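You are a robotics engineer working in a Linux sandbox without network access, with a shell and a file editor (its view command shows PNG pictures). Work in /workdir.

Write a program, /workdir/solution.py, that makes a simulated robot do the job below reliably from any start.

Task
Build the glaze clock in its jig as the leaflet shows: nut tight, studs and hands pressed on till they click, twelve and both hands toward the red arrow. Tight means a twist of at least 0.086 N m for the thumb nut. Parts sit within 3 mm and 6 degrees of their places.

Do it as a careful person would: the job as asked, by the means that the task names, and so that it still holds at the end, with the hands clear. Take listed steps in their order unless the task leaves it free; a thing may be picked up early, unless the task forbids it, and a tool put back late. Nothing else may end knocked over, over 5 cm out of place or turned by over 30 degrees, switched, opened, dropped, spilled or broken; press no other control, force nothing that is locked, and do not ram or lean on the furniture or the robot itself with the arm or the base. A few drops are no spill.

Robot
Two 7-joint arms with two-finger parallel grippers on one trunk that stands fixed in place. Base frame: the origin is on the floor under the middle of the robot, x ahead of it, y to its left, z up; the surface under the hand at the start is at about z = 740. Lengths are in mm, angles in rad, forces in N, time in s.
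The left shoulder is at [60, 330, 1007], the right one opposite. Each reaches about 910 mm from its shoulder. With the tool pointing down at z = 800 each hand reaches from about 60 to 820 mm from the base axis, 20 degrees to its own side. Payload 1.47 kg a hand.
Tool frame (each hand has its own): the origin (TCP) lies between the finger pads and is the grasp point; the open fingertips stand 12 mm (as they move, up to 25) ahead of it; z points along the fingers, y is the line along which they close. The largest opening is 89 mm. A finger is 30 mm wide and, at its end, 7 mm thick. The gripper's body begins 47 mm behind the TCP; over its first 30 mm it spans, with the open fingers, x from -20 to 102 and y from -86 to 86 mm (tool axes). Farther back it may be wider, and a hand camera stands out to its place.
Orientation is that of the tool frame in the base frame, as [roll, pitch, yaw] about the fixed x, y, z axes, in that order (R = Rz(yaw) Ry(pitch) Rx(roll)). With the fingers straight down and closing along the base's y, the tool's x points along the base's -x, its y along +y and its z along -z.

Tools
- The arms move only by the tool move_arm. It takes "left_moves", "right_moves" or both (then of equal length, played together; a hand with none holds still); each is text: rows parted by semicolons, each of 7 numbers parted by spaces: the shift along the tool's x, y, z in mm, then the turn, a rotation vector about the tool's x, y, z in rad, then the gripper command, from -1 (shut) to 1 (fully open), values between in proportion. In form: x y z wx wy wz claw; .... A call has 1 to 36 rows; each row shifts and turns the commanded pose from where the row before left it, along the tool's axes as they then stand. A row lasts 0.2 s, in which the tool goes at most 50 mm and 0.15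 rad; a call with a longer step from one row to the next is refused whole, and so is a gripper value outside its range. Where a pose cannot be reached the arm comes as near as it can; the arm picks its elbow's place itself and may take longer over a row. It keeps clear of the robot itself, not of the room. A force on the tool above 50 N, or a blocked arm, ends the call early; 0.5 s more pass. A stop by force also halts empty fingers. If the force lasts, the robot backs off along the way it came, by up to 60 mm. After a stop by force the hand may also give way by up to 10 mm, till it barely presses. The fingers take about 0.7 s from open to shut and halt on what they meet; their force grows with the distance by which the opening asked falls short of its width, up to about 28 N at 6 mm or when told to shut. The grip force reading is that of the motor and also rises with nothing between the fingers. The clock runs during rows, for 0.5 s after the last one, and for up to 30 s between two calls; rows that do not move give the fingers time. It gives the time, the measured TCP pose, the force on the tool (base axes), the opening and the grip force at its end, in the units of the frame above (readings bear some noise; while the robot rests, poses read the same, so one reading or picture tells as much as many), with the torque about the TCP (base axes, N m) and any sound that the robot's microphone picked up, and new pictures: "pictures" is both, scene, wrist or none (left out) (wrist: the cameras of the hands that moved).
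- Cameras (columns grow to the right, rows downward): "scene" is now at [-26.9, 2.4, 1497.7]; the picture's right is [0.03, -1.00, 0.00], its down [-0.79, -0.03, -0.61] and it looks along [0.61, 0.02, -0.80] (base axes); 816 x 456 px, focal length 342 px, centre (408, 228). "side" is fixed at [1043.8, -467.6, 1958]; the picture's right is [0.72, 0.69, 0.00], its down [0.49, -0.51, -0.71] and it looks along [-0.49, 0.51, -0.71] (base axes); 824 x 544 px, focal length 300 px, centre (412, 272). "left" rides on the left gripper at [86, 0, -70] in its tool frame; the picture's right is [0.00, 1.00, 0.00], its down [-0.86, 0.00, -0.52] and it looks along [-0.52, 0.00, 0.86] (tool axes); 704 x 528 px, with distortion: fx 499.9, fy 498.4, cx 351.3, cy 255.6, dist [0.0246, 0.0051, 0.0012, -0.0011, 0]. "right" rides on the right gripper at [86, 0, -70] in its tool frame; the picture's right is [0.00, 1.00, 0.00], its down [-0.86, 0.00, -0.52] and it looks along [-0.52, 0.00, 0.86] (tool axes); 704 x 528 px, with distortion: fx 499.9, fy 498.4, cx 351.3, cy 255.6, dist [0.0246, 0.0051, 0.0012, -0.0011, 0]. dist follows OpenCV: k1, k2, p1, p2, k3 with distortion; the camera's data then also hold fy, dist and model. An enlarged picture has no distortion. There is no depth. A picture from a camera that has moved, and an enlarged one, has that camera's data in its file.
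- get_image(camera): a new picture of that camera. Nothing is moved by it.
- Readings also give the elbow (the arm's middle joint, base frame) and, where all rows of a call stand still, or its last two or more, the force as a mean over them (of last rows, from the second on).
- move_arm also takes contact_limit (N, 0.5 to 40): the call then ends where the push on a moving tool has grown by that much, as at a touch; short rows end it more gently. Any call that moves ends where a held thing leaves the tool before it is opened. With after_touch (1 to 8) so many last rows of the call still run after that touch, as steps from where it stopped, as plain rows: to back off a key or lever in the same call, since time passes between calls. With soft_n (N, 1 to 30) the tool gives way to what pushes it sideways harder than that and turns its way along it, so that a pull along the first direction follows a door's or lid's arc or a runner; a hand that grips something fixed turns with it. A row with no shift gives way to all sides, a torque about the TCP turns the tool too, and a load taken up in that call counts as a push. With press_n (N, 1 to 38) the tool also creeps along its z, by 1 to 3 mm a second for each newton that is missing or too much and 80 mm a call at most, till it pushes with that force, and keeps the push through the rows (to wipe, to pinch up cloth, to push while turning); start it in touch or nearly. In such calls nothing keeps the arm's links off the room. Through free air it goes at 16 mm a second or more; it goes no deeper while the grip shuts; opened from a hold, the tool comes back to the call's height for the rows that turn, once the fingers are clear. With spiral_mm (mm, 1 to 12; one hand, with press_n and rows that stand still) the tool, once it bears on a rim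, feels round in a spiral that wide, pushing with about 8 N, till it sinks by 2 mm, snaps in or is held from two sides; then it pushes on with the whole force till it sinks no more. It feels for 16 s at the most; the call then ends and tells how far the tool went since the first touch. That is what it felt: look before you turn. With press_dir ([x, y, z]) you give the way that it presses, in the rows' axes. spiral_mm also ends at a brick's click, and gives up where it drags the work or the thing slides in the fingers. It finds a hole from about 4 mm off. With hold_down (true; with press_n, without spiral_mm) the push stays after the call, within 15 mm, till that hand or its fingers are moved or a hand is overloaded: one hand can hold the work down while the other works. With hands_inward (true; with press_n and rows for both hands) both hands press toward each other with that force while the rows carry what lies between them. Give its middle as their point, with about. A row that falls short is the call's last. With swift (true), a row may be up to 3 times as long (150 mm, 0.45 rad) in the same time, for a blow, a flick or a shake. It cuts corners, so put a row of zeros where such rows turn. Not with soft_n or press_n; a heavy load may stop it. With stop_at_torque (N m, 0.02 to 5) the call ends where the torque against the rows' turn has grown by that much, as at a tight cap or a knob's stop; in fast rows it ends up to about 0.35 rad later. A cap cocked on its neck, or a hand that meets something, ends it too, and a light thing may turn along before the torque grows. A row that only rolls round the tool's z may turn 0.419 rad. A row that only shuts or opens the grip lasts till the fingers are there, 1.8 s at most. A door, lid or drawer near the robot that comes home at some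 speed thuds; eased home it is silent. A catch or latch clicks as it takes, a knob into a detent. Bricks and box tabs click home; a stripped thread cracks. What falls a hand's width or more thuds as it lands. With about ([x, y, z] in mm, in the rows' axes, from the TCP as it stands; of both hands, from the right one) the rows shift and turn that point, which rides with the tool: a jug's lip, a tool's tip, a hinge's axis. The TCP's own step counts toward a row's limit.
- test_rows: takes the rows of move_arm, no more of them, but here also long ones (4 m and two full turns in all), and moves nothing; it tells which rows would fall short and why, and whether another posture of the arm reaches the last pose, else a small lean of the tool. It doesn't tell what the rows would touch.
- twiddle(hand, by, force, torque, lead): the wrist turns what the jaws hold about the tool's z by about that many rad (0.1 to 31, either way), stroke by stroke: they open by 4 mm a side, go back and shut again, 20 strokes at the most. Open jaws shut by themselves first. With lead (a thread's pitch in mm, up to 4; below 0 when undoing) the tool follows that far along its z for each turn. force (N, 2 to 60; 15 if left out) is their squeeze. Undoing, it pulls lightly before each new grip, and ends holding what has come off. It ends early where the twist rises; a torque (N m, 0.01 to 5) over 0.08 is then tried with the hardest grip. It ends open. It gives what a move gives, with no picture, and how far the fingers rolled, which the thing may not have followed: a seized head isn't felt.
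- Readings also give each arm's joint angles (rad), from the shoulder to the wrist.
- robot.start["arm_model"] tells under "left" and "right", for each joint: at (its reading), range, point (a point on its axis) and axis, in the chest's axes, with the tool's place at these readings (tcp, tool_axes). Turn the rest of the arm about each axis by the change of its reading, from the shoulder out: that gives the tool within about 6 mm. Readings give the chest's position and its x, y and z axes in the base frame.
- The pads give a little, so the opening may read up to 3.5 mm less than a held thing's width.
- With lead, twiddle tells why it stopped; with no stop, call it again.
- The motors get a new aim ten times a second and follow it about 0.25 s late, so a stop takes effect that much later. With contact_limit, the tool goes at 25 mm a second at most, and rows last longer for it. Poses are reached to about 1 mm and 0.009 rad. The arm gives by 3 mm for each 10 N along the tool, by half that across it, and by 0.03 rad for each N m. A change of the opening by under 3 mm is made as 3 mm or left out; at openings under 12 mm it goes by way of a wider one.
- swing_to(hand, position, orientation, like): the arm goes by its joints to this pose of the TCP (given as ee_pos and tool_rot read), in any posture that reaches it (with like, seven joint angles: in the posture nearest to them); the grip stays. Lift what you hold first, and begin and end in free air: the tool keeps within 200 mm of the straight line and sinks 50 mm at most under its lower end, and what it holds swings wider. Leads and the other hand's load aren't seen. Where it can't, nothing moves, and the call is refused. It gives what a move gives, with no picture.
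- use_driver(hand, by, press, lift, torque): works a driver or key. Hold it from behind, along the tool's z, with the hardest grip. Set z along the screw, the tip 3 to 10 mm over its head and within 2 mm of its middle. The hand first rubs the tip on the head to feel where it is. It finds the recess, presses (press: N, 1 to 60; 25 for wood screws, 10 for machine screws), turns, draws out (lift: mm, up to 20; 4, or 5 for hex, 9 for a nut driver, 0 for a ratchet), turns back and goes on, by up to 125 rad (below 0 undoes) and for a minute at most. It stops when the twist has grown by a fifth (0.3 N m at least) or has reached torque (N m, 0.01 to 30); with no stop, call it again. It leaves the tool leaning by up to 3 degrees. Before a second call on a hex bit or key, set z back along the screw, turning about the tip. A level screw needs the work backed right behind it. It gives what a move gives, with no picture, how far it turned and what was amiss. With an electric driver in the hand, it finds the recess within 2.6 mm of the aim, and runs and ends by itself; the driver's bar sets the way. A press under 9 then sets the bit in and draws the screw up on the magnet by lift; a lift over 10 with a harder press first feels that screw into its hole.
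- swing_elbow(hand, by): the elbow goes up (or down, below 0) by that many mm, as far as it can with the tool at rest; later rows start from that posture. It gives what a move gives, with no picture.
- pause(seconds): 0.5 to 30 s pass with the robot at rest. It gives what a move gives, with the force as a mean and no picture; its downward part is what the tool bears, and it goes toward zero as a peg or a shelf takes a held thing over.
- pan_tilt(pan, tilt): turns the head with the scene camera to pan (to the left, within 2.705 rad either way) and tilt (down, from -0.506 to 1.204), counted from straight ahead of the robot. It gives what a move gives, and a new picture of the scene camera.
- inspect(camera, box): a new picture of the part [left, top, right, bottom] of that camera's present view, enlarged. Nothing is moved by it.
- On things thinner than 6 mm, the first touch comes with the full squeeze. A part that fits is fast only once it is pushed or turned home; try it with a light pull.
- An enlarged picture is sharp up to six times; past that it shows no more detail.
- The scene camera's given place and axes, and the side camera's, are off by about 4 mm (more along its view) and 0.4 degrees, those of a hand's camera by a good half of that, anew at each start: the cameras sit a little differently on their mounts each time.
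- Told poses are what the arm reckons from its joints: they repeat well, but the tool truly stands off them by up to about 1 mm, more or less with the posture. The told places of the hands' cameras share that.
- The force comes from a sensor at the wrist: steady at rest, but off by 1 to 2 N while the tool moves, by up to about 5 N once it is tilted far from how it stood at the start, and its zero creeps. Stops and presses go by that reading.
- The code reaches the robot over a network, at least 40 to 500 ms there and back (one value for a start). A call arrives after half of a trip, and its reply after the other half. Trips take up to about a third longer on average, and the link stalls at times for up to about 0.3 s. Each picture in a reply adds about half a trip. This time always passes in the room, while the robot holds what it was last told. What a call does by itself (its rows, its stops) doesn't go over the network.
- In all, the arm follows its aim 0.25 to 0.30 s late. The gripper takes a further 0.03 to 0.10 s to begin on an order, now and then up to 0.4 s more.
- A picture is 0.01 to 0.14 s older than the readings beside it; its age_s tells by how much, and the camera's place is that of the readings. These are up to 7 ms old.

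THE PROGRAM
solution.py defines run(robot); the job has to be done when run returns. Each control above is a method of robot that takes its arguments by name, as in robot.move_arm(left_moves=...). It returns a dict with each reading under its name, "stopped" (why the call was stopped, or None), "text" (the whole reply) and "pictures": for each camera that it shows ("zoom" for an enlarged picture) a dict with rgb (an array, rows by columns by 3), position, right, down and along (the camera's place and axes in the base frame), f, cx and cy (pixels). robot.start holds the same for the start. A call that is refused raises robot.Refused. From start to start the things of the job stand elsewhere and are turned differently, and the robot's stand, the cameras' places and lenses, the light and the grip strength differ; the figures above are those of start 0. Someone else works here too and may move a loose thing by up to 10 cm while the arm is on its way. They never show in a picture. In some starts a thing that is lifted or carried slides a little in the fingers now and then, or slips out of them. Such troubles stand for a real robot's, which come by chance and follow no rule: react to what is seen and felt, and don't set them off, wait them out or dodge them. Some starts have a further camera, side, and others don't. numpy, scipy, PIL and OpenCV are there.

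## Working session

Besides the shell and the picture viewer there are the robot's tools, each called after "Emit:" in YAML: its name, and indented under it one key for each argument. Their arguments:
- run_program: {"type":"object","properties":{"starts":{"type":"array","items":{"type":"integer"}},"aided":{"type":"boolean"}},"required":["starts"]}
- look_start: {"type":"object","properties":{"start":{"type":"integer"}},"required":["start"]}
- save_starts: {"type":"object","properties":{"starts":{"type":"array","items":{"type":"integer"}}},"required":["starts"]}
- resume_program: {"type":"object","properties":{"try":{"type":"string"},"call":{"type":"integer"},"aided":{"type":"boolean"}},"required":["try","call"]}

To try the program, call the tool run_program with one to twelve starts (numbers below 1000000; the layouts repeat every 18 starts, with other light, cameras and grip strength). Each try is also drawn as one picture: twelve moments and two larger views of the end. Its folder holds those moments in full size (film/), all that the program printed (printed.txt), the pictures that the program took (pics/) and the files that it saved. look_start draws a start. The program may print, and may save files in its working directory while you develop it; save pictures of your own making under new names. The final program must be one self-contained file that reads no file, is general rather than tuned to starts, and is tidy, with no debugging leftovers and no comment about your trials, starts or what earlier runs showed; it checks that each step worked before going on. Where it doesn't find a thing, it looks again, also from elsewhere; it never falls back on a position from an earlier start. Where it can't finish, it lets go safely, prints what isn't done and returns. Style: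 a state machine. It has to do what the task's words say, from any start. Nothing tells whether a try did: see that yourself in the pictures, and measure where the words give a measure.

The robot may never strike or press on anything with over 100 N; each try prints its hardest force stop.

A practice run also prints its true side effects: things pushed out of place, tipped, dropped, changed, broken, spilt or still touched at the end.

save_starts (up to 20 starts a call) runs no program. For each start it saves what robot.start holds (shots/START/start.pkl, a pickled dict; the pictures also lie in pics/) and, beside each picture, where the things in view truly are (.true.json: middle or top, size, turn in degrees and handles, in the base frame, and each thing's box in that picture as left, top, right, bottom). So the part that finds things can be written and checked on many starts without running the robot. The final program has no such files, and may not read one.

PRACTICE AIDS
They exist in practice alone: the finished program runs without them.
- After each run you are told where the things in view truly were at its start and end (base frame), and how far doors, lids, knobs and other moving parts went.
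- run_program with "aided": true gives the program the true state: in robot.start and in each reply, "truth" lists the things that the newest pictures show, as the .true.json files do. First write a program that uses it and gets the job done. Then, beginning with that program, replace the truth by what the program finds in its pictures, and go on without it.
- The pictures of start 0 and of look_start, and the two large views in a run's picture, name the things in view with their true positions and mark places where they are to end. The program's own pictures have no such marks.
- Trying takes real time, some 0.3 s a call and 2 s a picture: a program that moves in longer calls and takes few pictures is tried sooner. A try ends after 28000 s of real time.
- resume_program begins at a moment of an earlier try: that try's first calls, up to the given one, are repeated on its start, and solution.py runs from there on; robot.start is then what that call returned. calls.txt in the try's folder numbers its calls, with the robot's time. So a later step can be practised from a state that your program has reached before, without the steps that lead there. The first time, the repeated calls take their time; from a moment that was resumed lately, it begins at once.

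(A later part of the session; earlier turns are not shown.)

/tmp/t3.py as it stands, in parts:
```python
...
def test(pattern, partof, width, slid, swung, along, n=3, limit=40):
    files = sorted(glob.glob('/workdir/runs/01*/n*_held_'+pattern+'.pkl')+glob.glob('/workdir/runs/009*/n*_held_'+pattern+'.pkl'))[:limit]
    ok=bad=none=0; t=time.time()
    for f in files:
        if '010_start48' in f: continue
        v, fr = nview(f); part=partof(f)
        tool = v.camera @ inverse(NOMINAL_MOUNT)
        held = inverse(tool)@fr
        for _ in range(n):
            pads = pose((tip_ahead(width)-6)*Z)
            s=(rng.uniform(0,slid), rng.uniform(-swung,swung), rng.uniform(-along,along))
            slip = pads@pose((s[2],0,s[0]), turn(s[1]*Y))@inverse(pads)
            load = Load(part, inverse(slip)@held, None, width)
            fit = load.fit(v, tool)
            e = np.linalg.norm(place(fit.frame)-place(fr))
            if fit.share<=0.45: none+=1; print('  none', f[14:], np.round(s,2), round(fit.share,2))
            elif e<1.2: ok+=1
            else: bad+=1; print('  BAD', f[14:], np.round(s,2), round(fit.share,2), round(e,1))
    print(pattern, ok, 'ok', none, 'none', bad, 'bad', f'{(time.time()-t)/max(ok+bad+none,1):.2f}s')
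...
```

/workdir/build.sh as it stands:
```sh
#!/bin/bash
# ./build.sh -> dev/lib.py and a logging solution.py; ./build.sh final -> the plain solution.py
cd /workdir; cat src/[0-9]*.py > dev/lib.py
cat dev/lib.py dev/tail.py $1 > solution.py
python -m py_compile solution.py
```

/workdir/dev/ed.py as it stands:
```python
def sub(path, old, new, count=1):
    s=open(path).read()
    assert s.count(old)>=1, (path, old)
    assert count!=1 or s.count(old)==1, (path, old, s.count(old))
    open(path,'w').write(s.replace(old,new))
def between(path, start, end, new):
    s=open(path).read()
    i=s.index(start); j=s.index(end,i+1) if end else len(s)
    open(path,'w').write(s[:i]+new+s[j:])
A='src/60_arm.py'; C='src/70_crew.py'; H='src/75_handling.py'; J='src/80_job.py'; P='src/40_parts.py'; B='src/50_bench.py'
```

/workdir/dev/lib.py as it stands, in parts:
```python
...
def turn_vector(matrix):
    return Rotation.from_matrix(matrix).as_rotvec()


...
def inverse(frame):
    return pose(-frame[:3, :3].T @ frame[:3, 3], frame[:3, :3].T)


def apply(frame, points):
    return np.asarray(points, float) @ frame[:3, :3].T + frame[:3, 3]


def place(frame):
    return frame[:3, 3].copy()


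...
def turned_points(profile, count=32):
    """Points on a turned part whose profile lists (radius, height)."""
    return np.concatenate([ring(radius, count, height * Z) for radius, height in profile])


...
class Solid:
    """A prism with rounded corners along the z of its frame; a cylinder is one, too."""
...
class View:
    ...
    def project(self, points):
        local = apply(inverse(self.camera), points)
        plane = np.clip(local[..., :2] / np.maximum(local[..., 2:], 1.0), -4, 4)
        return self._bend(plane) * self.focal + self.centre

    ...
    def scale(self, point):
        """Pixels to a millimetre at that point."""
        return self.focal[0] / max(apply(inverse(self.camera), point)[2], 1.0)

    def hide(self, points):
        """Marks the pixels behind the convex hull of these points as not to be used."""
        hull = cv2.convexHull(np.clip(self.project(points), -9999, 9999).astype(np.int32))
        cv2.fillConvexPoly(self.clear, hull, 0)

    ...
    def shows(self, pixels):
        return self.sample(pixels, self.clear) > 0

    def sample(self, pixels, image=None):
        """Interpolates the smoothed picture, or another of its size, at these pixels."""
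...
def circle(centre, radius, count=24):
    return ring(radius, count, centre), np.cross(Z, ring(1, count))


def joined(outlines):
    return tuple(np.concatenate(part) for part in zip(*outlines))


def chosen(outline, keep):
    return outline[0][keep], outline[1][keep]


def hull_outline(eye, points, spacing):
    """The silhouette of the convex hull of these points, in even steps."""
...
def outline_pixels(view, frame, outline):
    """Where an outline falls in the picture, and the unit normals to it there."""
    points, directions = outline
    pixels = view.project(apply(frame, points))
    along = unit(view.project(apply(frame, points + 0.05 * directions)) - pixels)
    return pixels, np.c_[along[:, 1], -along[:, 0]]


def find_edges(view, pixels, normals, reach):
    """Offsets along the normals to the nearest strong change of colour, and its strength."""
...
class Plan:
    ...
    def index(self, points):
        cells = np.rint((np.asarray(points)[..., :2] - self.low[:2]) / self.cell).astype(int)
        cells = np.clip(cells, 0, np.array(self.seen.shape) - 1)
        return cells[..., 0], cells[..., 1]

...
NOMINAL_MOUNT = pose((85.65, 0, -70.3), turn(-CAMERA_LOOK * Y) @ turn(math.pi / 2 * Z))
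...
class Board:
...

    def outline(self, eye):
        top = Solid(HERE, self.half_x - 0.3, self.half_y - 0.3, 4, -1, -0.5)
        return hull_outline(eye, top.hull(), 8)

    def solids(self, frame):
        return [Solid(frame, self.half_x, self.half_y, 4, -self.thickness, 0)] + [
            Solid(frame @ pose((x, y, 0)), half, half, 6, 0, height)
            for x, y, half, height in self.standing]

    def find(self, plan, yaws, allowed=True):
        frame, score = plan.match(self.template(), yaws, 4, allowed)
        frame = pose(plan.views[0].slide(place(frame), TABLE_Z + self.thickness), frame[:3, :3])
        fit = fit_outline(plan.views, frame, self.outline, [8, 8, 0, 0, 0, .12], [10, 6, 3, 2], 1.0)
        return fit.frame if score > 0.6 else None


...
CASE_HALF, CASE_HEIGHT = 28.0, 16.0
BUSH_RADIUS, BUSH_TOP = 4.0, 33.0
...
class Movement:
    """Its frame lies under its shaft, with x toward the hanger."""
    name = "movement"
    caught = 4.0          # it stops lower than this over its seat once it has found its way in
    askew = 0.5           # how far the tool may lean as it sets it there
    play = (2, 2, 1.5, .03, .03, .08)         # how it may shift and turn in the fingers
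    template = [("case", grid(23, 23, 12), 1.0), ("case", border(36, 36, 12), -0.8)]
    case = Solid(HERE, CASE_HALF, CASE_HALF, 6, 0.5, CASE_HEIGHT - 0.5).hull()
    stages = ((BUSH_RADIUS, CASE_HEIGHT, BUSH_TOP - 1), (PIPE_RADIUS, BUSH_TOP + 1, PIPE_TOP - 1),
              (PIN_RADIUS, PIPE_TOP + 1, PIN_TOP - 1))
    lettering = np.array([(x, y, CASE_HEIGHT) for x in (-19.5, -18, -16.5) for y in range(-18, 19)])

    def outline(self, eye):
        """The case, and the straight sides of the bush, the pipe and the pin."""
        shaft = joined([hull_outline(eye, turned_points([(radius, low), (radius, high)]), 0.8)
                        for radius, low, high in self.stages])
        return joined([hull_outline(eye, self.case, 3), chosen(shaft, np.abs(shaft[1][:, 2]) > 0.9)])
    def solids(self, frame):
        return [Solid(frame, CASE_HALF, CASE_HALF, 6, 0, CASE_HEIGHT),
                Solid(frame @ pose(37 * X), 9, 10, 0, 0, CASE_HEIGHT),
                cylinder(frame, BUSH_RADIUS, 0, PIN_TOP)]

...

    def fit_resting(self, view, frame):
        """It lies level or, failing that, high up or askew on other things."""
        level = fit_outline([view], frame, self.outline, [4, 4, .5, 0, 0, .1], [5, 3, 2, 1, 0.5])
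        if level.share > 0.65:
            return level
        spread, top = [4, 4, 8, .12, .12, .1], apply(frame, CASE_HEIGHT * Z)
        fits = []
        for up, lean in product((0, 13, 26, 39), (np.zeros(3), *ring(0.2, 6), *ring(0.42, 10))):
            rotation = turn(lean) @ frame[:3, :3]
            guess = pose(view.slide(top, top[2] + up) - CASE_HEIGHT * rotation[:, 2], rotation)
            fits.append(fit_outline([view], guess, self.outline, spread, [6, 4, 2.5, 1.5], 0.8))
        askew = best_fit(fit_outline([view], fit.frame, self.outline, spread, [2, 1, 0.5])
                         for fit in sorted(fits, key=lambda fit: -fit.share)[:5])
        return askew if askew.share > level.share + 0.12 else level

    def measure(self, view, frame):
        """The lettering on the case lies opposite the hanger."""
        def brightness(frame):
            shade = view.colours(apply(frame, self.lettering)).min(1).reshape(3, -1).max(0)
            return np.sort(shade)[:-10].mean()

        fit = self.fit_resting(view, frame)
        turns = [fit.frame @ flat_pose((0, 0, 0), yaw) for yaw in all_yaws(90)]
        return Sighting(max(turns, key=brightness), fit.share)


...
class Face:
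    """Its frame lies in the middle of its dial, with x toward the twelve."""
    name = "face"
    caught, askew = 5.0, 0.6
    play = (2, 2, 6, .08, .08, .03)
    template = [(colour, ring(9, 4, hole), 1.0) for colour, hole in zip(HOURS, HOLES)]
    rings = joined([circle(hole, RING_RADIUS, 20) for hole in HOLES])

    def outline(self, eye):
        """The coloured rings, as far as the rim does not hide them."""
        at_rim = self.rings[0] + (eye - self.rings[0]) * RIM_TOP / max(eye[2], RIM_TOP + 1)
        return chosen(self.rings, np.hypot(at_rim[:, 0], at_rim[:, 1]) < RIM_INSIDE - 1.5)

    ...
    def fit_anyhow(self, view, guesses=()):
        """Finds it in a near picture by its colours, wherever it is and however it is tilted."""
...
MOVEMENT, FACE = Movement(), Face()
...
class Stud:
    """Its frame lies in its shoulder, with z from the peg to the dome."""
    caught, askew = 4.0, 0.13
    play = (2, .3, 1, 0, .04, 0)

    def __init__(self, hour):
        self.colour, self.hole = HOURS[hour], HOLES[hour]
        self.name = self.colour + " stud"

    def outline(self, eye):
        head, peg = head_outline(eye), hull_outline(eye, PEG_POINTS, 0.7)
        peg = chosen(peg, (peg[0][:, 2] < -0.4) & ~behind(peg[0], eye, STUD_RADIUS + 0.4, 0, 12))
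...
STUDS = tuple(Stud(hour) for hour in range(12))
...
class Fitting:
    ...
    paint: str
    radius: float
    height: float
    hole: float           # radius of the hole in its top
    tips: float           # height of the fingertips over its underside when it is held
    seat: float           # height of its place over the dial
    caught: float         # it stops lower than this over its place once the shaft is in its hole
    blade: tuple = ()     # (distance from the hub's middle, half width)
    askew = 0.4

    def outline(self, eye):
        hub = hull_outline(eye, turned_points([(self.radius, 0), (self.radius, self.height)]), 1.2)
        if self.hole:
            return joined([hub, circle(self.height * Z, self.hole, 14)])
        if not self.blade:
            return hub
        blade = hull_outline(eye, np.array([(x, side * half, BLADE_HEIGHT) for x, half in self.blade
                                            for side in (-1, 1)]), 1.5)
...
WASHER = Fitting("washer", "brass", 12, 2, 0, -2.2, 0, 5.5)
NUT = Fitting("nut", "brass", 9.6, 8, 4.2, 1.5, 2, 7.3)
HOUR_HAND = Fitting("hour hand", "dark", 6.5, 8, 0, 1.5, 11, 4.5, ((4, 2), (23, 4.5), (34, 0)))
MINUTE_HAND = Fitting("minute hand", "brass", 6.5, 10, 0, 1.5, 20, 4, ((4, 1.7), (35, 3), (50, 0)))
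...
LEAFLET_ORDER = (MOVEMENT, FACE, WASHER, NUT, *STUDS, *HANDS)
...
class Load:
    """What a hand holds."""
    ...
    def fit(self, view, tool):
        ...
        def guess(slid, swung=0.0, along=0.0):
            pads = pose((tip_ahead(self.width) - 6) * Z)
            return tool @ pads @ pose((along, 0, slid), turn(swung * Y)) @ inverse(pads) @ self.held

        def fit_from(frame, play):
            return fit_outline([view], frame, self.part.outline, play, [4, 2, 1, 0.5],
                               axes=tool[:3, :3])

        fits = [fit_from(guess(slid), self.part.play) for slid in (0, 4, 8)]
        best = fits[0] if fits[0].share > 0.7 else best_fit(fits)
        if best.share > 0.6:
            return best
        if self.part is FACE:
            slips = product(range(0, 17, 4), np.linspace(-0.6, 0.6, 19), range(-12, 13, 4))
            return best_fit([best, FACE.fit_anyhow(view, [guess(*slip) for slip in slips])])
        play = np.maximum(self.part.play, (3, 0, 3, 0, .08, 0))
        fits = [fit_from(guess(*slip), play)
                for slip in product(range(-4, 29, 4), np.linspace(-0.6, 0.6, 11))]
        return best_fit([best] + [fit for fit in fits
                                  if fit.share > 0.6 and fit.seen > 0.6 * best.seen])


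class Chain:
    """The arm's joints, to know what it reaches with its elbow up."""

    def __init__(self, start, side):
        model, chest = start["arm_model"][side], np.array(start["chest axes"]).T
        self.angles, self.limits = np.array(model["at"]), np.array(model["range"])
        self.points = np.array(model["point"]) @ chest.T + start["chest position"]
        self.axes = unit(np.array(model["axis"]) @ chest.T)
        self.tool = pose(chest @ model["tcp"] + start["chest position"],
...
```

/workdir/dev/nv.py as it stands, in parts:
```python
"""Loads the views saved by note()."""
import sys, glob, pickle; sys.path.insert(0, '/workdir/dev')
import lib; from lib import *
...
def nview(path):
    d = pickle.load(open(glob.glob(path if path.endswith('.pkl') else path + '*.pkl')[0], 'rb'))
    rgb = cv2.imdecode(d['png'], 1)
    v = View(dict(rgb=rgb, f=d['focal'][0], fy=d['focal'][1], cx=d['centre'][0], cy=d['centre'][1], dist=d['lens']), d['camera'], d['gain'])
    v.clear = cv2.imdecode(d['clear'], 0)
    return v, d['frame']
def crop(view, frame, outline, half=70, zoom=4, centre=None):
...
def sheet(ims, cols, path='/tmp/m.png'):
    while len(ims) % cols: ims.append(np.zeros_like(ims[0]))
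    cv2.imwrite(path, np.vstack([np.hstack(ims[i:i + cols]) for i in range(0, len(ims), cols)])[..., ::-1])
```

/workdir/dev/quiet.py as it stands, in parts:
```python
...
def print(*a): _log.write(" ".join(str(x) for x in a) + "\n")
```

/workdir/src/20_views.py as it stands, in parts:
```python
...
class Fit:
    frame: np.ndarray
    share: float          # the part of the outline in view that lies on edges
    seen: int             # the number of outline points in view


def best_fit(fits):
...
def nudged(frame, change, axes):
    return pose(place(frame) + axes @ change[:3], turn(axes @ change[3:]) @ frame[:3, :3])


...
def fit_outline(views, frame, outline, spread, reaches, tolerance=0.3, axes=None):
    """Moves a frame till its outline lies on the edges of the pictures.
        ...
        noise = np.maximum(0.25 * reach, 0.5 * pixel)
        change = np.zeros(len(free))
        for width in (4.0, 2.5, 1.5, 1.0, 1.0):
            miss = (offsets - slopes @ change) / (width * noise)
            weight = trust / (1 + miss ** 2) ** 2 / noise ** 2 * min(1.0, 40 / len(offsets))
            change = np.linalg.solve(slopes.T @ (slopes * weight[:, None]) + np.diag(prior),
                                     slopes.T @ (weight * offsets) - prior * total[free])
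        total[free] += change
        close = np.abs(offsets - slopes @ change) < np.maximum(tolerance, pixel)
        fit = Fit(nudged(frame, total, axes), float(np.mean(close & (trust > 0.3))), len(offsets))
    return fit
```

```bash
cd /workdir && cat > /tmp/e3.py <<'EOF'
import sys; sys.path.insert(0,'/workdir/dev')
from ed import *
V='src/20_views.py'
sub(V, '''    seen: int             # the number of outline points in view
''', '''    seen: int             # the number of outline points in view
    closeness: float = 0.0        # like share, but each point counts less the further off it lies
''')
sub(V, '''        close = np.abs(offsets - slopes @ change) < np.maximum(tolerance, pixel)
        fit = Fit(nudged(frame, total, axes), float(np.mean(close & (trust > 0.3))), len(offsets))
''', '''        miss = np.abs(offsets - slopes @ change) / np.maximum(tolerance, pixel) + (trust <= 0.3)
        fit = Fit(nudged(frame, total, axes), float(np.mean(miss < 1)), len(offsets),
                  float(np.mean(np.maximum(1 - miss, 0))))
''')
EOF
python /tmp/e3.py && ./build.sh && cat > /tmp/t4.py <<'EOF'
import sys; sys.path.insert(0,'/workdir/dev')
from nv import *
import time
def test(pattern, part, width, limit=14):
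    files = sorted(glob.glob('/workdir/runs/01*/n*_held_'+pattern+'.pkl')+glob.glob('/workdir/runs/009*/n*_held_'+pattern+'.pkl'))
    files = files[::max(1,len(files)//limit)]
    print(pattern)
    for f in files:
        v, fr = nview(f)
        tool = v.camera @ inverse(NOMINAL_MOUNT)
        t = fit_outline([v], fr, part.outline, part.play, [2,1,.5], axes=tool[:3,:3])
        play = np.maximum(part.play, (6,0,6,0,.3,0))
        l = fit_outline([v], fr, part.outline, play, [2,1,.5,.5,.3], axes=tool[:3,:3])
        t = fit_outline([v], t.frame, part.outline, part.play, [.5,.3], axes=tool[:3,:3])
        a, b = inverse(tool)@t.frame, inverse(tool)@l.frame
        print(f'   {t.share:.2f} {t.closeness:.2f} | {l.share:.2f} {l.closeness:.2f} n{l.seen}', np.round(place(b)-place(a),1), np.round(turn_vector(b[:3,:3]@a[:3,:3].T)[1],3))
test('movement', MOVEMENT, 8, 6)
test('nut', NUT, 19, 6)
test('washer', WASHER, 24, 6)
test('hour_hand', HOUR_HAND, 13, 6)
test('minute_hand', MINUTE_HAND, 13, 6)
test('*stud', STUDS[0], 16)
EOF
python /tmp/t4.py
```

```text
movement
   0.70 0.54 | 0.69 0.54 n74 [-0. -0. -0.] -0.002
   0.69 0.55 | 0.68 0.54 n75 [-0. -0. -0.] -0.002
   0.81 0.63 | 0.81 0.63 n74 [ 0. -0. -0.] 0.001
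   0.75 0.52 | 0.76 0.53 n79 [ 0.  0. -0.] 0.0
   0.84 0.62 | 0.86 0.62 n77 [-0.  0. -0.] -0.001
   0.66 0.52 | 0.66 0.52 n76 [0. 0. 0.] 0.002
   0.86 0.65 | 0.86 0.66 n73 [ 0.  0. -0.] 0.0
nut
   0.93 0.62 | 0.93 0.62 n54 [ 0.1  0.  -0.1] 0.006
   0.93 0.68 | 0.93 0.68 n56 [-0.1 -0.   0.1] -0.004
   0.89 0.67 | 0.89 0.67 n57 [-0.1  0.   0.1] 0.0
   0.93 0.66 | 0.95 0.66 n56 [ 0.1 -0.  -0.1] 0.002
   0.86 0.63 | 0.84 0.63 n56 [-0. -0.  0.] 0.001
   0.93 0.68 | 0.91 0.67 n57 [ 0. -0. -0.] 0.002
   0.90 0.65 | 0.90 0.66 n59 [ 0.  0. -0.] 0.001
   0.93 0.67 | 0.94 0.66 n54 [ 0.3 -0.  -0.3] 0.007
   0.88 0.68 | 0.88 0.67 n56 [-0. -0.  0.] 0.0
   0.89 0.70 | 0.89 0.69 n55 [ 0. -0. -0.] 0.003
   0.82 0.63 | 0.84 0.63 n55 [ 0.2 -0.  -0.2] 0.002
washer
   0.95 0.71 | 0.93 0.71 n44 [ 0.3  0.  -0.3] 0.004
   0.98 0.67 | 0.96 0.66 n47 [-0.8 -0.   0.9] -0.014
   0.98 0.73 | 0.98 0.73 n46 [-0.1 -0.   0.1] -0.001
   0.98 0.80 | 0.98 0.79 n46 [-0.1 -0.   0.1] -0.002
   0.93 0.64 | 0.93 0.64 n46 [-0.4 -0.   0.5] -0.008
   0.93 0.65 | 0.93 0.65 n45 [ 0.2 -0.  -0.2] 0.004
   1.00 0.77 | 0.98 0.76 n50 [-0.3 -0.   0.4] -0.007
   1.00 0.81 | 1.00 0.81 n46 [ 0.1 -0.  -0.1] 0.002
   1.00 0.78 | 1.00 0.77 n44 [-0.1  0.   0.1] -0.0
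   0.98 0.73 | 0.98 0.72 n44 [-0.   0.   0.1] 0.001
   0.96 0.68 | 0.96 0.69 n45 [ 0.2 -0.  -0.2] 0.004
hour_hand
   0.82 0.62 | 0.92 0.67 n49 [ 0.2  0.  -0.2] 0.009
   0.96 0.67 | 0.96 0.64 n55 [-0.6 -0.   0.5] -0.017
   0.91 0.70 | 0.91 0.71 n53 [ 0.2 -0.  -0.1] 0.004
   0.88 0.67 | 0.88 0.67 n57 [ 0.1  0.  -0.1] 0.005
   0.87 0.62 | 0.87 0.62 n55 [-0.  0.  0.] -0.001
   0.87 0.66 | 0.88 0.66 n50 [ 0.5  0.  -0.4] 0.019
   0.85 0.65 | 0.85 0.65 n55 [-0.3 -0.   0.2] -0.008
   0.88 0.69 | 0.87 0.69 n52 [-0.1 -0.   0.1] -0.001
   0.88 0.66 | 0.92 0.67 n52 [ 0.2  0.  -0.2] 0.003
minute_hand
   0.87 0.59 | 0.90 0.61 n69 [ 0.6 -0.  -0.5] 0.02
   0.86 0.61 | 0.88 0.61 n77 [ 0.5 -0.  -0.3] 0.03
   0.74 0.49 | 0.77 0.54 n75 [ 1.2 -0.1 -0.9] 0.032
   0.83 0.58 | 0.79 0.59 n77 [ 0.6  0.  -0.3] 0.031
   0.86 0.60 | 0.85 0.58 n74 [ 1.   0.  -0.9] 0.017
   0.65 0.48 | 0.80 0.54 n69 [ 2.  -0.2 -1.6] 0.065
   0.73 0.50 | 0.76 0.52 n74 [ 1.5 -0.1 -1.2] 0.074
   0.74 0.53 | 0.82 0.58 n68 [ 0.6 -0.  -0.6] 0.023
   0.72 0.50 | 0.78 0.59 n73 [ 1.2 -0.  -0.9] 0.025
*stud
   0.94 0.71 | 0.92 0.80 n37 [ 0.3 -0.1  0.9] 0.173
   0.83 0.55 | 0.88 0.68 n41 [ 1.9  0.1 -0.8] 0.191
   0.91 0.68 | 0.91 0.79 n34 [ 0.5 -0.  -1.7] -0.155
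   0.91 0.74 | 0.91 0.77 n35 [-0.1  0.   0.6] 0.064
   0.82 0.62 | 0.89 0.67 n37 [ 0.7  0.1 -0.2] 0.075
   0.91 0.69 | 0.89 0.72 n35 [ 0.1 -0.  -0.5] -0.042
   0.86 0.70 | 0.87 0.73 n39 [ 0.5  0.1 -0.1] 0.066
   0.83 0.63 | 0.91 0.69 n35 [-0.1  0.2 -0.6] -0.102
   0.97 0.73 | 1.00 0.73 n41 [ 0.1 -0.  -0.4] -0.03
   0.97 0.75 | 1.00 0.81 n36 [ 0.4 -0.  -1.1] -0.09
   0.95 0.68 | 0.95 0.76 n43 [ 0.7 -0.1  0.6] 0.193
   0.80 0.59 | 0.85 0.60 n40 [ 0.1  0.  -0.1] 0.007
   0.92 0.74 | 0.92 0.75 n36 [ 0.  -0.  -0.1] -0.01
   0.94 0.61 | 0.91 0.71 n43 [ 0.3 -0.   1.2] 0.216
   0.77 0.57 | 0.77 0.61 n39 [ 0.3  0.1 -0. ] 0.05
```

```bash
cd /workdir && cat > /tmp/e4.py <<'EOF'
import sys; sys.path.insert(0,'/workdir/dev')
from ed import *
between(A, "        def fit_from(frame, play):", "class Chain", '''        def fit_from(frame, play):
            return fit_outline([view], frame, self.part.outline, play, [4, 2, 1, 0.5, 0.5],
                               axes=tool[:3, :3])

        steady = fit_from(guess(0), self.part.play)
        if self.part is FACE:
            slips = product(range(0, 17, 4), np.linspace(-0.6, 0.6, 19), range(-12, 13, 4))
            fits = [FACE.fit_anyhow(view, [guess(*slip) for slip in slips])]
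        else:
            slips = product(range(0, 29 if self.part is MOVEMENT else 9, 4),
                            np.linspace(-0.6, 0.6, 9), (-4, 0, 4))
            play = np.maximum(self.part.play, (5, 0, 5, 0, .2, 0))
            fits = [fit_from(guess(*slip), play) for slip in slips]
        better = [fit for fit in fits if fit.share > 0.6 and fit.seen > 0.6 * steady.seen
                  and fit.closeness > steady.closeness + self.part.vague]
        return max(better, key=lambda fit: fit.closeness, default=steady)


''')
sub(P, '''    play = (2, 2, 1.5, .03, .03, .08)         # how it may shift and turn in the fingers
''', '''    play = (2, 2, 1.5, .03, .03, .08)         # how it may shift and turn in the fingers
    vague = 0.04          # how much closer an outline has to fit to show that it has slipped
''')
sub(P, "    caught, askew = 5.0, 0.6\n", "    caught, askew, vague = 5.0, 0.6, 0.04\n")
sub(P, "    caught, askew = 4.0, 0.13\n", "    caught, askew, vague = 4.0, 0.13, 0.17\n")
sub(P, "    askew = 0.4\n", "    askew, vague = 0.4, 0.1\n")
EOF
python /tmp/e4.py && ./build.sh && sed -i 's/elif e<1.2/elif e<2/' /tmp/t3.py && python /tmp/t3.py | cut -c1-100 && cat > /tmp/t5.py <<'EOF'
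import sys; sys.path.insert(0,'/workdir/dev')
from nv import *
from multiprocessing import Pool
def one(f):
    name=f.split('_held_')[1][:-4].replace('_',' ')
    part=next(p for p in LEAFLET_ORDER if p.name==name)
    width={MOVEMENT:8,FACE:8}.get(part, 16 if part in STUDS else 2*getattr(part,'radius',4))
    v, fr = nview(f); tool = v.camera @ inverse(NOMINAL_MOUNT)
    fit = Load(part, inverse(tool)@fr, None, width).fit(v, tool)
    a, b = inverse(tool)@fr, inverse(tool)@fit.frame
    if np.linalg.norm(place(b)-place(a))>1.0: print(f[14:], f'{fit.share:.2f} {fit.closeness:.2f}', np.round(place(b)-place(a),1), np.round(turn_vector(b[:3,:3]@a[:3,:3].T),2), flush=True)
files = sorted(glob.glob('/workdir/runs/01*/n*_held_*.pkl')+glob.glob('/workdir/runs/009*/n*_held_*.pkl'))
print(len(files))
for f in files: one(f)
EOF
python /tmp/t5.py
```

```text
face 33 ok 0 none 0 bad 0.15s
  BAD 009_start37/n006_held_movement.pkl [19.43  0.22  2.91] 0.73 12.7
  BAD 009_start44/n006_held_movement.pkl [10.12  0.23 -2.05] 0.69 23.5
  BAD 010_start40/n006_held_movement.pkl [16.82 -0.09  4.75] 0.69 9.1
  BAD 010_start43/n006_held_movement.pkl [12.51  0.15  0.22] 0.69 13.8
  BAD 010_start43/n006_held_movement.pkl [ 6.18 -0.08  4.41] 0.68 10.0
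  BAD 010_start43/n006_held_movement.pkl [4.02 0.39 2.58] 0.66 15.2
  BAD 010_start47/n006_held_movement.pkl [18.1  -0.39 -1.96] 0.7 4.2
  BAD 010_start55/n006_held_movement.pkl [12.11  0.24  1.3 ] 0.75 21.6
  BAD 010_start55/n006_held_movement.pkl [ 7.25  0.21 -4.74] 0.74 21.6
  BAD 010_start62/n006_held_movement.pkl [ 5.75  0.23 -2.49] 0.65 13.2
  BAD 010_start62/n006_held_movement.pkl [1.5  0.37 0.4 ] 0.62 21.3
  BAD 010_start62/n006_held_movement.pkl [15.48  0.02  1.12] 0.56 15.8
movement 27 ok 0 none 12 bad 1.67s
nut 22 ok 0 none 0 bad 0.38s
  BAD 010_start43/n016_held_washer.pkl [ 0.62 -0.15 -0.6 ] 0.93 2.3
washer 21 ok 0 none 1 bad 0.33s
  BAD 009_start36/n100_held_hour_hand.pkl [ 0.64  0.17 -1.33] 0.85 3.3
  BAD 009_start36/n100_held_hour_hand.pkl [ 2.74  0.01 -1.18] 0.98 3.2
  BAD 009_start44/n102_held_hour_hand.pkl [2.44 0.25 0.99] 1.0 2.1
  BAD 010_start43/n098_held_hour_hand.pkl [ 1.28 -0.23  2.79] 0.98 2.2
  BAD 010_start47/n097_held_hour_hand.pkl [ 2.07  0.2  -0.86] 0.88 4.0
  BAD 010_start55/n102_held_hour_hand.pkl [ 1.84 -0.15 -2.4 ] 0.96 2.6
  BAD 010_start56/n104_held_hour_hand.pkl [ 2.96 -0.06 -1.2 ] 1.0 3.3
  BAD 010_start62/n102_held_hour_hand.pkl [ 2.44 -0.02 -1.36] 1.0 2.5
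hour_hand 10 ok 0 none 8 bad 0.44s
  BAD 009_start36/n104_held_minute_hand.pkl [ 1.94 -0.13  1.27] 0.87 2.7
  BAD 009_start36/n104_held_minute_hand.pkl [ 0.65 -0.11  0.25] 0.84 2.0
  BAD 009_start44/n107_held_minute_hand.pkl [ 0.28 -0.17  2.95] 0.82 2.4
  BAD 009_start44/n107_held_minute_hand.pkl [ 2.18  0.22 -2.7 ] 0.81 2.6
  BAD 010_start43/n102_held_minute_hand.pkl [ 0.47 -0.13 -0.48] 0.82 2.5
  BAD 010_start47/n101_held_minute_hand.pkl [1.42 0.18 0.86] 0.79 3.5
  BAD 010_start47/n101_held_minute_hand.pkl [ 1.69  0.22 -1.82] 0.74 2.8
  BAD 010_start55/n106_held_minute_hand.pkl [ 1.67  0.04 -2.21] 0.79 2.1
  BAD 010_start56/n108_held_minute_hand.pkl [ 2.15  0.03 -0.46] 0.76 2.1
  BAD 010_start62/n106_held_minute_hand.pkl [ 0.5   0.25 -2.06] 0.8 3.0
  BAD 010_start62/n106_held_minute_hand.pkl [ 2.27 -0.11 -0.83] 0.75 2.9
minute_hand 7 ok 0 none 11 bad 0.46s
  BAD 009_start36/n043_held_yellow_stud.pkl [ 1.44  0.28 -1.89] 0.94 2.7
  BAD 009_start36/n079_held_white_stud.pkl [ 4.46 -0.05 -1.88] 0.82 2.2
  BAD 009_start37/n036_held_orange_stud.pkl [ 4.65  0.22 -2.92] 1.0 3.2
  BAD 009_start37/n041_held_yellow_stud.pkl [ 3.96  0.11 -0.63] 0.97 2.0
  BAD 009_start37/n060_held_blue_stud.pkl [ 3.73 -0.08 -3.3 ] 0.91 3.4
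  BAD 009_start37/n077_held_white_stud.pkl [ 4.44  0.14 -0.74] 0.91 2.8
  BAD 009_start44/n030_held_orange_stud.pkl [4.68 0.24 1.72] 0.97 2.9
  BAD 009_start44/n052_held_blue_stud.pkl [ 0.89  0.19 -1.6 ] 1.0 2.0
  BAD 009_start44/n059_held_purple_stud.pkl [ 3.18 -0.09 -2.29] 0.93 14.9
  BAD 009_start44/n098_held_black_stud.pkl [ 2.17  0.22 -0.93] 0.97 2.5
  BAD 010_start40/n027_held_red_stud.pkl [ 2.52  0.26 -2.14] 0.91 2.8
*stud 29 ok 0 none 11 bad 0.41s
184
009_start44/n006_held_movement.pkl 0.69 0.59 [-11.7  -1.2  -4.8] [-0.01 -0.74 -0.05]
010_start48/n012_held_face.pkl 0.88 0.56 [ 6.6 -1.2  9.6] [0.   0.18 0.03]
010_start56/n067_held_purple_stud.pkl 0.77 0.56 [-2.9  0.1 -0.6] [-0.   -0.38  0.  ]
010_start62/n006_held_movement.pkl 0.65 0.54 [-10.7  -1.   -7.9] [ 0.   -0.8  -0.04]
010_start62/n054_held_blue_stud.pkl 0.94 0.83 [-0.8 -0.1  0.8] [-0.    0.01 -0.  ]
010_start62/n106_held_minute_hand.pkl 0.80 0.60 [ 2.2  0.1 -1.7] [-0.    0.06  0.  ]
```

```bash
cd /workdir && cat > /tmp/t6.py <<'EOF'
import sys; sys.path.insert(0,'/workdir/dev')
from nv import *
ims=[]
for f in ['/workdir/runs/009_start44/n006','/workdir/runs/010_start62/n006','/workdir/runs/010_start43/n006']:
    v, fr = nview(f); tool = v.camera @ inverse(NOMINAL_MOUNT)
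    fit = Load(MOVEMENT, inverse(tool)@fr, None, 8).fit(v, tool)
    ims += [crop(v, fr, MOVEMENT.outline, 170, 1, place(fr)+20*Z), crop(v, fit.frame, MOVEMENT.outline, 170, 1, place(fr)+20*Z)]
ims=[cv2.resize(i,None,fx=1.4,fy=1.4) for i in ims]
sheet(ims[0::2]+ims[1::2],3)
EOF
python /tmp/t6.py
```

```text
(no output)
```

View /tmp/m.png

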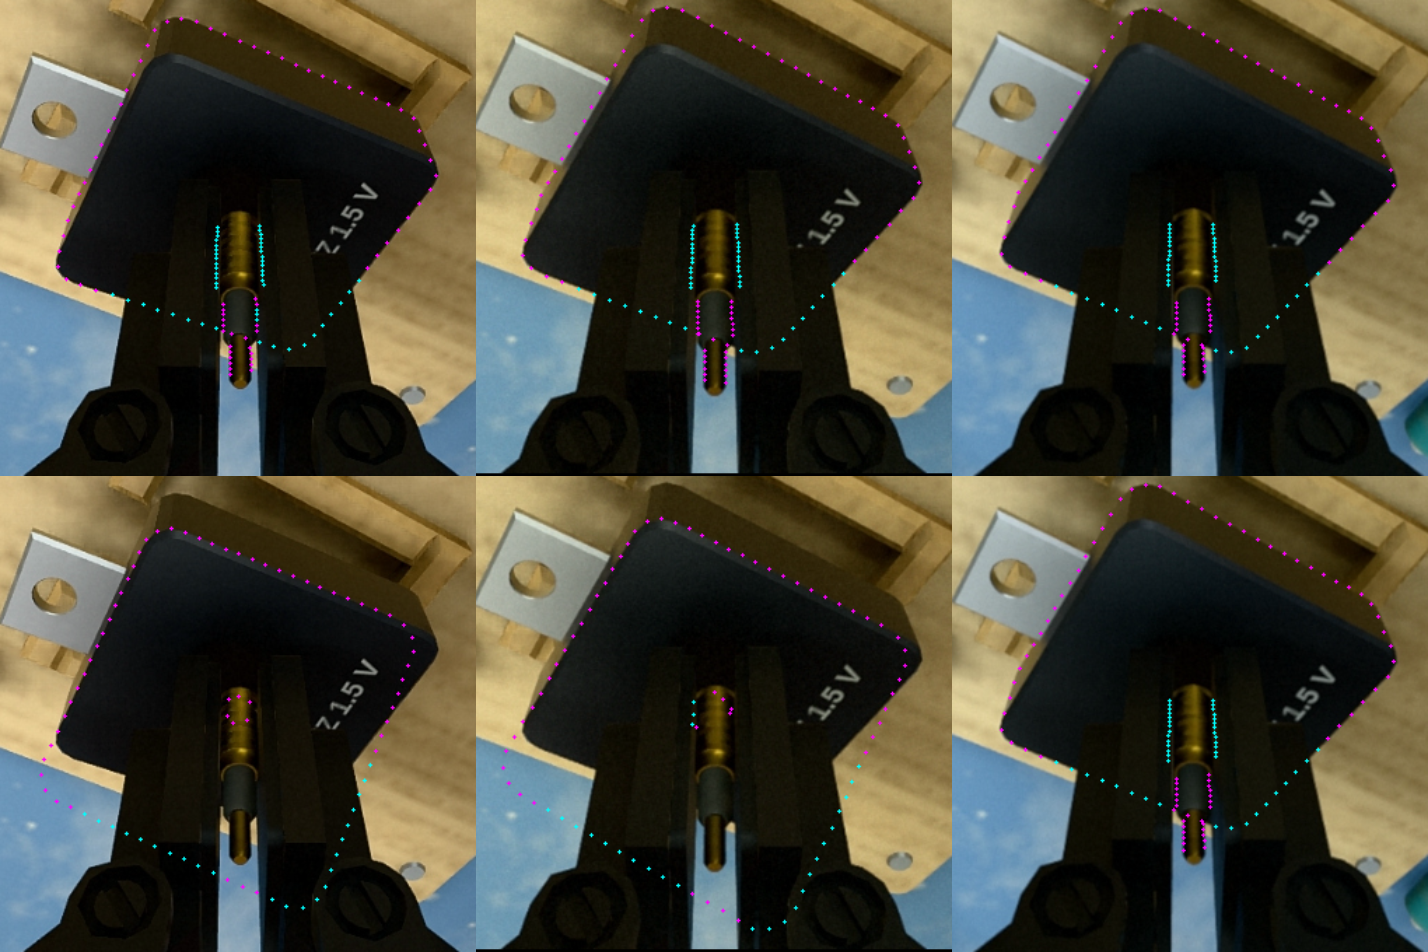

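```bash
cd /workdir && cat > /tmp/t7.py <<'EOF'
import sys; sys.path.insert(0,'/workdir/dev')
from nv import *
# hanger geometry from several views
files = sorted(glob.glob('/workdir/runs/010*/n*_held_movement.pkl')+glob.glob('/workdir/runs/010*/n*_located_movement.pkl')+glob.glob('/workdir/runs/010*/n*_take_movement.pkl'))
ims=[]
for f in files[:12]:
    v, fr = nview(f)
    row=[]
    for z in (14,):
        xs,ys=np.meshgrid(np.arange(15,55,0.2),np.arange(-20,20,0.2))
        pts=np.dstack([xs,ys,np.full_like(xs,z)])
        im=v.sample(v.project(apply(fr,pts)), v.rgb).copy()
        for k in range(0,200,25): im[k,::4]=(255,0,0); im[::4,k]=(255,0,0)
        ims.append(im)
sheet(ims,6)
EOF
python /tmp/t7.py
```

```text
(no output)
```

View /tmp/m.png

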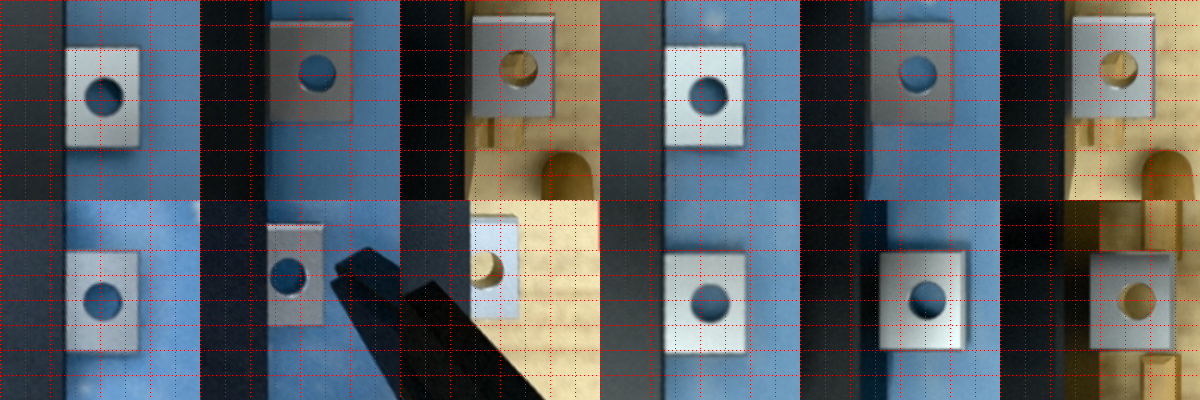

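```bash
cd /workdir && cat > /tmp/t7.py <<'EOF'
import sys; sys.path.insert(0,'/workdir/dev')
from nv import *
from scipy.optimize import minimize
files = sorted(glob.glob('/workdir/runs/0[01][09]*/n*_held_movement.pkl')+glob.glob('/workdir/runs/0[01][09]*/n*_located_movement.pkl')+glob.glob('/workdir/runs/0[01][09]*/n*_take_movement.pkl'))
data=[nview(f) for f in files]
def outline(p, eye):
    xe, hy, z0, z1, hx, hr = p
    box=np.array([(x,y,z) for x in (26,xe) for y in (-hy,hy) for z in (z0,z1)])
    o=hull_outline(eye, box, 1.5)
    o=chosen(o, o[0][:,0]>31)
    return joined([o, circle((hx,0,(z0+z1)/2), hr, 12)])
def cost(p, reach=1.5):
    tot=[]
    for v,fr in data:
        o=outline(p, apply(inverse(fr), place(v.camera)))
        px,n=outline_pixels(v,fr,o); k=v.shows(px)
        if k.sum()<5: continue
        sc=v.scale(place(fr))
        off,st=find_edges(v,px[k],n[k],reach*sc)
        tot.append(np.minimum(np.abs(off/sc),reach).mean())
    return np.mean(tot)
for z in (4,6,8,10): print(z, cost([44,10,z-0.8,z+0.8,36.5,4],3))
r=minimize(cost,[44,10,6.2,7.8,36.5,4],method='Nelder-Mead',options=dict(maxfev=500,initial_simplex=np.vstack([[44,10,6.2,7.8,36.5,4]]*7)+np.vstack([np.zeros(6),np.eye(6)*0.7])))
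print(np.round(r.x,2), r.fun)
EOF
python /tmp/t7.py
```

```text
4 0.875505036326196
6 0.9624343273032291
8 1.171634695491323
10 1.206130691671056
[45.11 10.23  5.26  5.48 38.18  4.17] 0.3163573364635158
```

```bash
cd /workdir && cat >> /tmp/t7.py <<'EOF'
for s in ([45,10,3,5,38,4],[46,10,1,3,39,4],[45,10,4,6,38,4]):
    r=minimize(cost,s,method='Nelder-Mead',options=dict(maxfev=500,initial_simplex=np.vstack([s]*7)+np.vstack([np.zeros(6),np.eye(6)*0.7])))
    print(np.round(r.x,2), r.fun)
ims=[]
for v,fr in data[:8]:
    ims.append(crop(v,fr,lambda eye: outline(r.x,eye),60,3,apply(fr,(37,0,5))))
sheet(ims,4)
EOF
python /tmp/t7.py | tail -3
```

```text
[44.93 10.18  3.35  5.62 37.98  4.06] 0.29895282511575216
[45.57 10.32  2.02  3.85 37.66  3.66] 0.4337288803196597
[45.04 10.24  3.68  5.39 37.94  4.06] 0.2971586249056567
```

View /tmp/m.png

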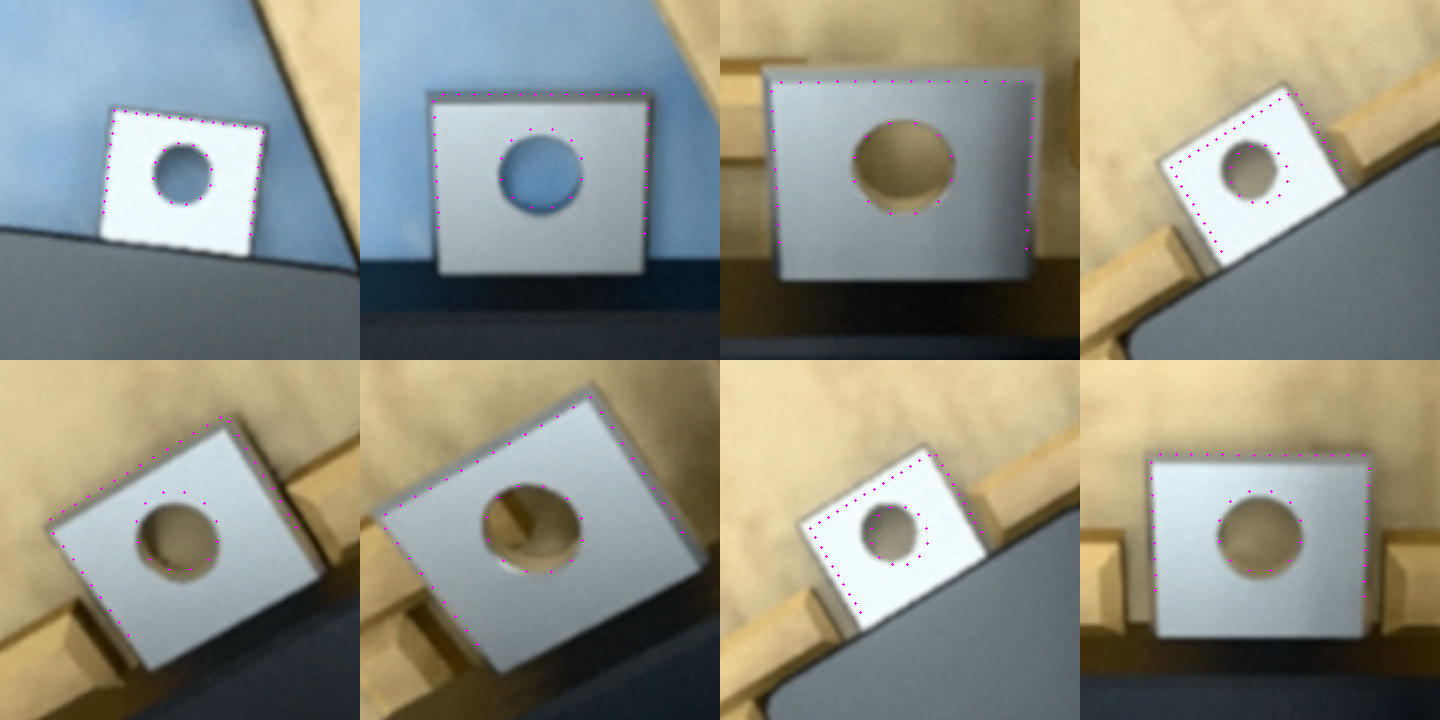

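```bash
cd /workdir && cat > /tmp/e5.py <<'EOF'
import sys; sys.path.insert(0,'/workdir/dev')
from ed import *
between(P, "    def outline(self, eye):\n        \"\"\"The case, and the straight", "    def solids(self, frame):\n        return [Solid(frame, CASE_HALF", '''    def body(self, eye):
        """The case, and the straight sides of the bush, the pipe and the pin."""
        shaft = joined([hull_outline(eye, turned_points([(radius, low), (radius, high)]), 1.2)
                        for radius, low, high in self.stages])
        return joined([hull_outline(eye, self.case, 3), chosen(shaft, np.abs(shaft[1][:, 2]) > 0.9)])

    def outline(self, eye):
        """The body, and as much of the hanger as the case does not hide."""
        hanger = joined([hull_outline(eye, self.hanger, 2), circle((38, 0, 4.5), 4, 10)])
        at_top = hanger[0] + (eye - hanger[0]) * (CASE_HEIGHT - 4.5) / max(eye[2] - 4.5, CASE_HEIGHT)
        return joined([self.body(eye),
                       chosen(hanger, np.minimum(hanger[0][:, 0], at_top[:, 0]) > CASE_HALF + 2)])

''')
sub(P, '''    stages = ((BUSH_RADIUS, CASE_HEIGHT''', '''    hanger = np.array(list(product((CASE_HALF, 45), (-10.2, 10.2), (3.6, 5.4))))
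    stages = ((BUSH_RADIUS, CASE_HEIGHT''')
s=open(P).read()
i=s.index("    def fit_resting"); j=s.index("    def measure", i)
open(P,'w').write(s[:i]+s[i:j].replace("self.outline","self.body")+s[j:])
sub(A, '''            slips = product(range(0, 29 if self.part is MOVEMENT else 9, 4),
                            np.linspace(-0.6, 0.6, 9), (-4, 0, 4))''', '''            slips = product(range(0, 29 if self.part is MOVEMENT else 9, 4),
                            np.linspace(-0.4, 0.4, 9), (-4, 0, 4))''')
EOF
python /tmp/e5.py && ./build.sh && sed -i "/^test('[nwhf*]/d;/^test('minute/d" /tmp/t3.py && python /tmp/t3.py | cut -c1-100; sed -i 's/n\*_held_\*/n*_held_mov*/g; s/>1.0: print/>-1: print/' /tmp/t5.py; python /tmp/t5.py
```

```text
  BAD 010_start46/n006_held_movement.pkl [0.49 0.14 4.19] 0.78 4.7
movement 38 ok 0 none 1 bad 2.06s
14
009_start36/n006_held_movement.pkl 0.78 0.61 [ 0. -0. -0.] [0. 0. 0.]
009_start36/n010_held_movement.pkl 0.80 0.56 [ 0.1 -0.  -0.1] [ 0.    0.01 -0.  ]
009_start36/n014_held_movement.pkl 0.75 0.60 [-0. -0.  0.] [0. 0. 0.]
009_start37/n006_held_movement.pkl 0.81 0.57 [ 0.  -0.   0.1] [ 0.    0.01 -0.01]
009_start38/n006_held_movement.pkl 0.81 0.57 [ 0.2 -0.   0.1] [-0.    0.02  0.  ]
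009_start44/n006_held_movement.pkl 0.77 0.51 [ 0.3 -0.1 -0.3] [0.   0.01 0.  ]
010_start40/n006_held_movement.pkl 0.70 0.48 [ 0.3 -0.1 -0.2] [0.   0.01 0.  ]
010_start43/n006_held_movement.pkl 0.68 0.48 [ 0.2 -0.1 -0.1] [0.   0.01 0.01]
010_start46/n006_held_movement.pkl 0.77 0.54 [ 0.1 -0.  -0.3] [ 0.   -0.01  0.01]
010_start47/n006_held_movement.pkl 0.73 0.59 [-0.1 -0.  -0. ] [ 0. -0. -0.]
010_start48/n006_held_movement.pkl 0.75 0.57 [ 0. -0. -0.] [ 0.  0. -0.]
010_start55/n006_held_movement.pkl 0.83 0.60 [-0.  -0.   0.2] [-0.    0.01 -0.  ]
010_start56/n006_held_movement.pkl 0.87 0.60 [ 0.2 -0.   0. ] [0.   0.01 0.  ]
010_start62/n006_held_movement.pkl 0.68 0.46 [ 0.1 -0.1 -0. ] [-0.    0.01  0.01]
```

```bash
cd /workdir && cat > /tmp/e6.py <<'EOF'
import sys; sys.path.insert(0,'/workdir/dev')
from ed import *
sub(P, '''    vague = 0.04          # how much closer an outline has to fit to show that it has slipped
''', '''    proof = (0.6, 0.04)   # the share and the gain in closeness with which a fit shows a slip
''')
sub(P, "    caught, askew, vague = 5.0, 0.6, 0.04\n", "    caught, askew, proof = 5.0, 0.6, (0.6, 0.04)\n")
sub(P, "    caught, askew, vague = 4.0, 0.13, 0.17\n", "    caught, askew, proof = 4.0, 0.13, (0.85, 0.19)\n")
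sub(P, "    askew, vague = 0.4, 0.1\n", "    askew, proof = 0.4, (0.75, 0.13)\n")
sub(A, '''        better = [fit for fit in fits if fit.share > 0.6 and fit.seen > 0.6 * steady.seen
                  and fit.closeness > steady.closeness + self.part.vague]
''', '''        share, gain = self.part.proof
        better = [fit for fit in fits if fit.share > share and fit.seen > 0.6 * steady.seen
                  and fit.closeness > steady.closeness + gain]
''')
EOF
python /tmp/e6.py && ./build.sh
```

```text
(no output)
```

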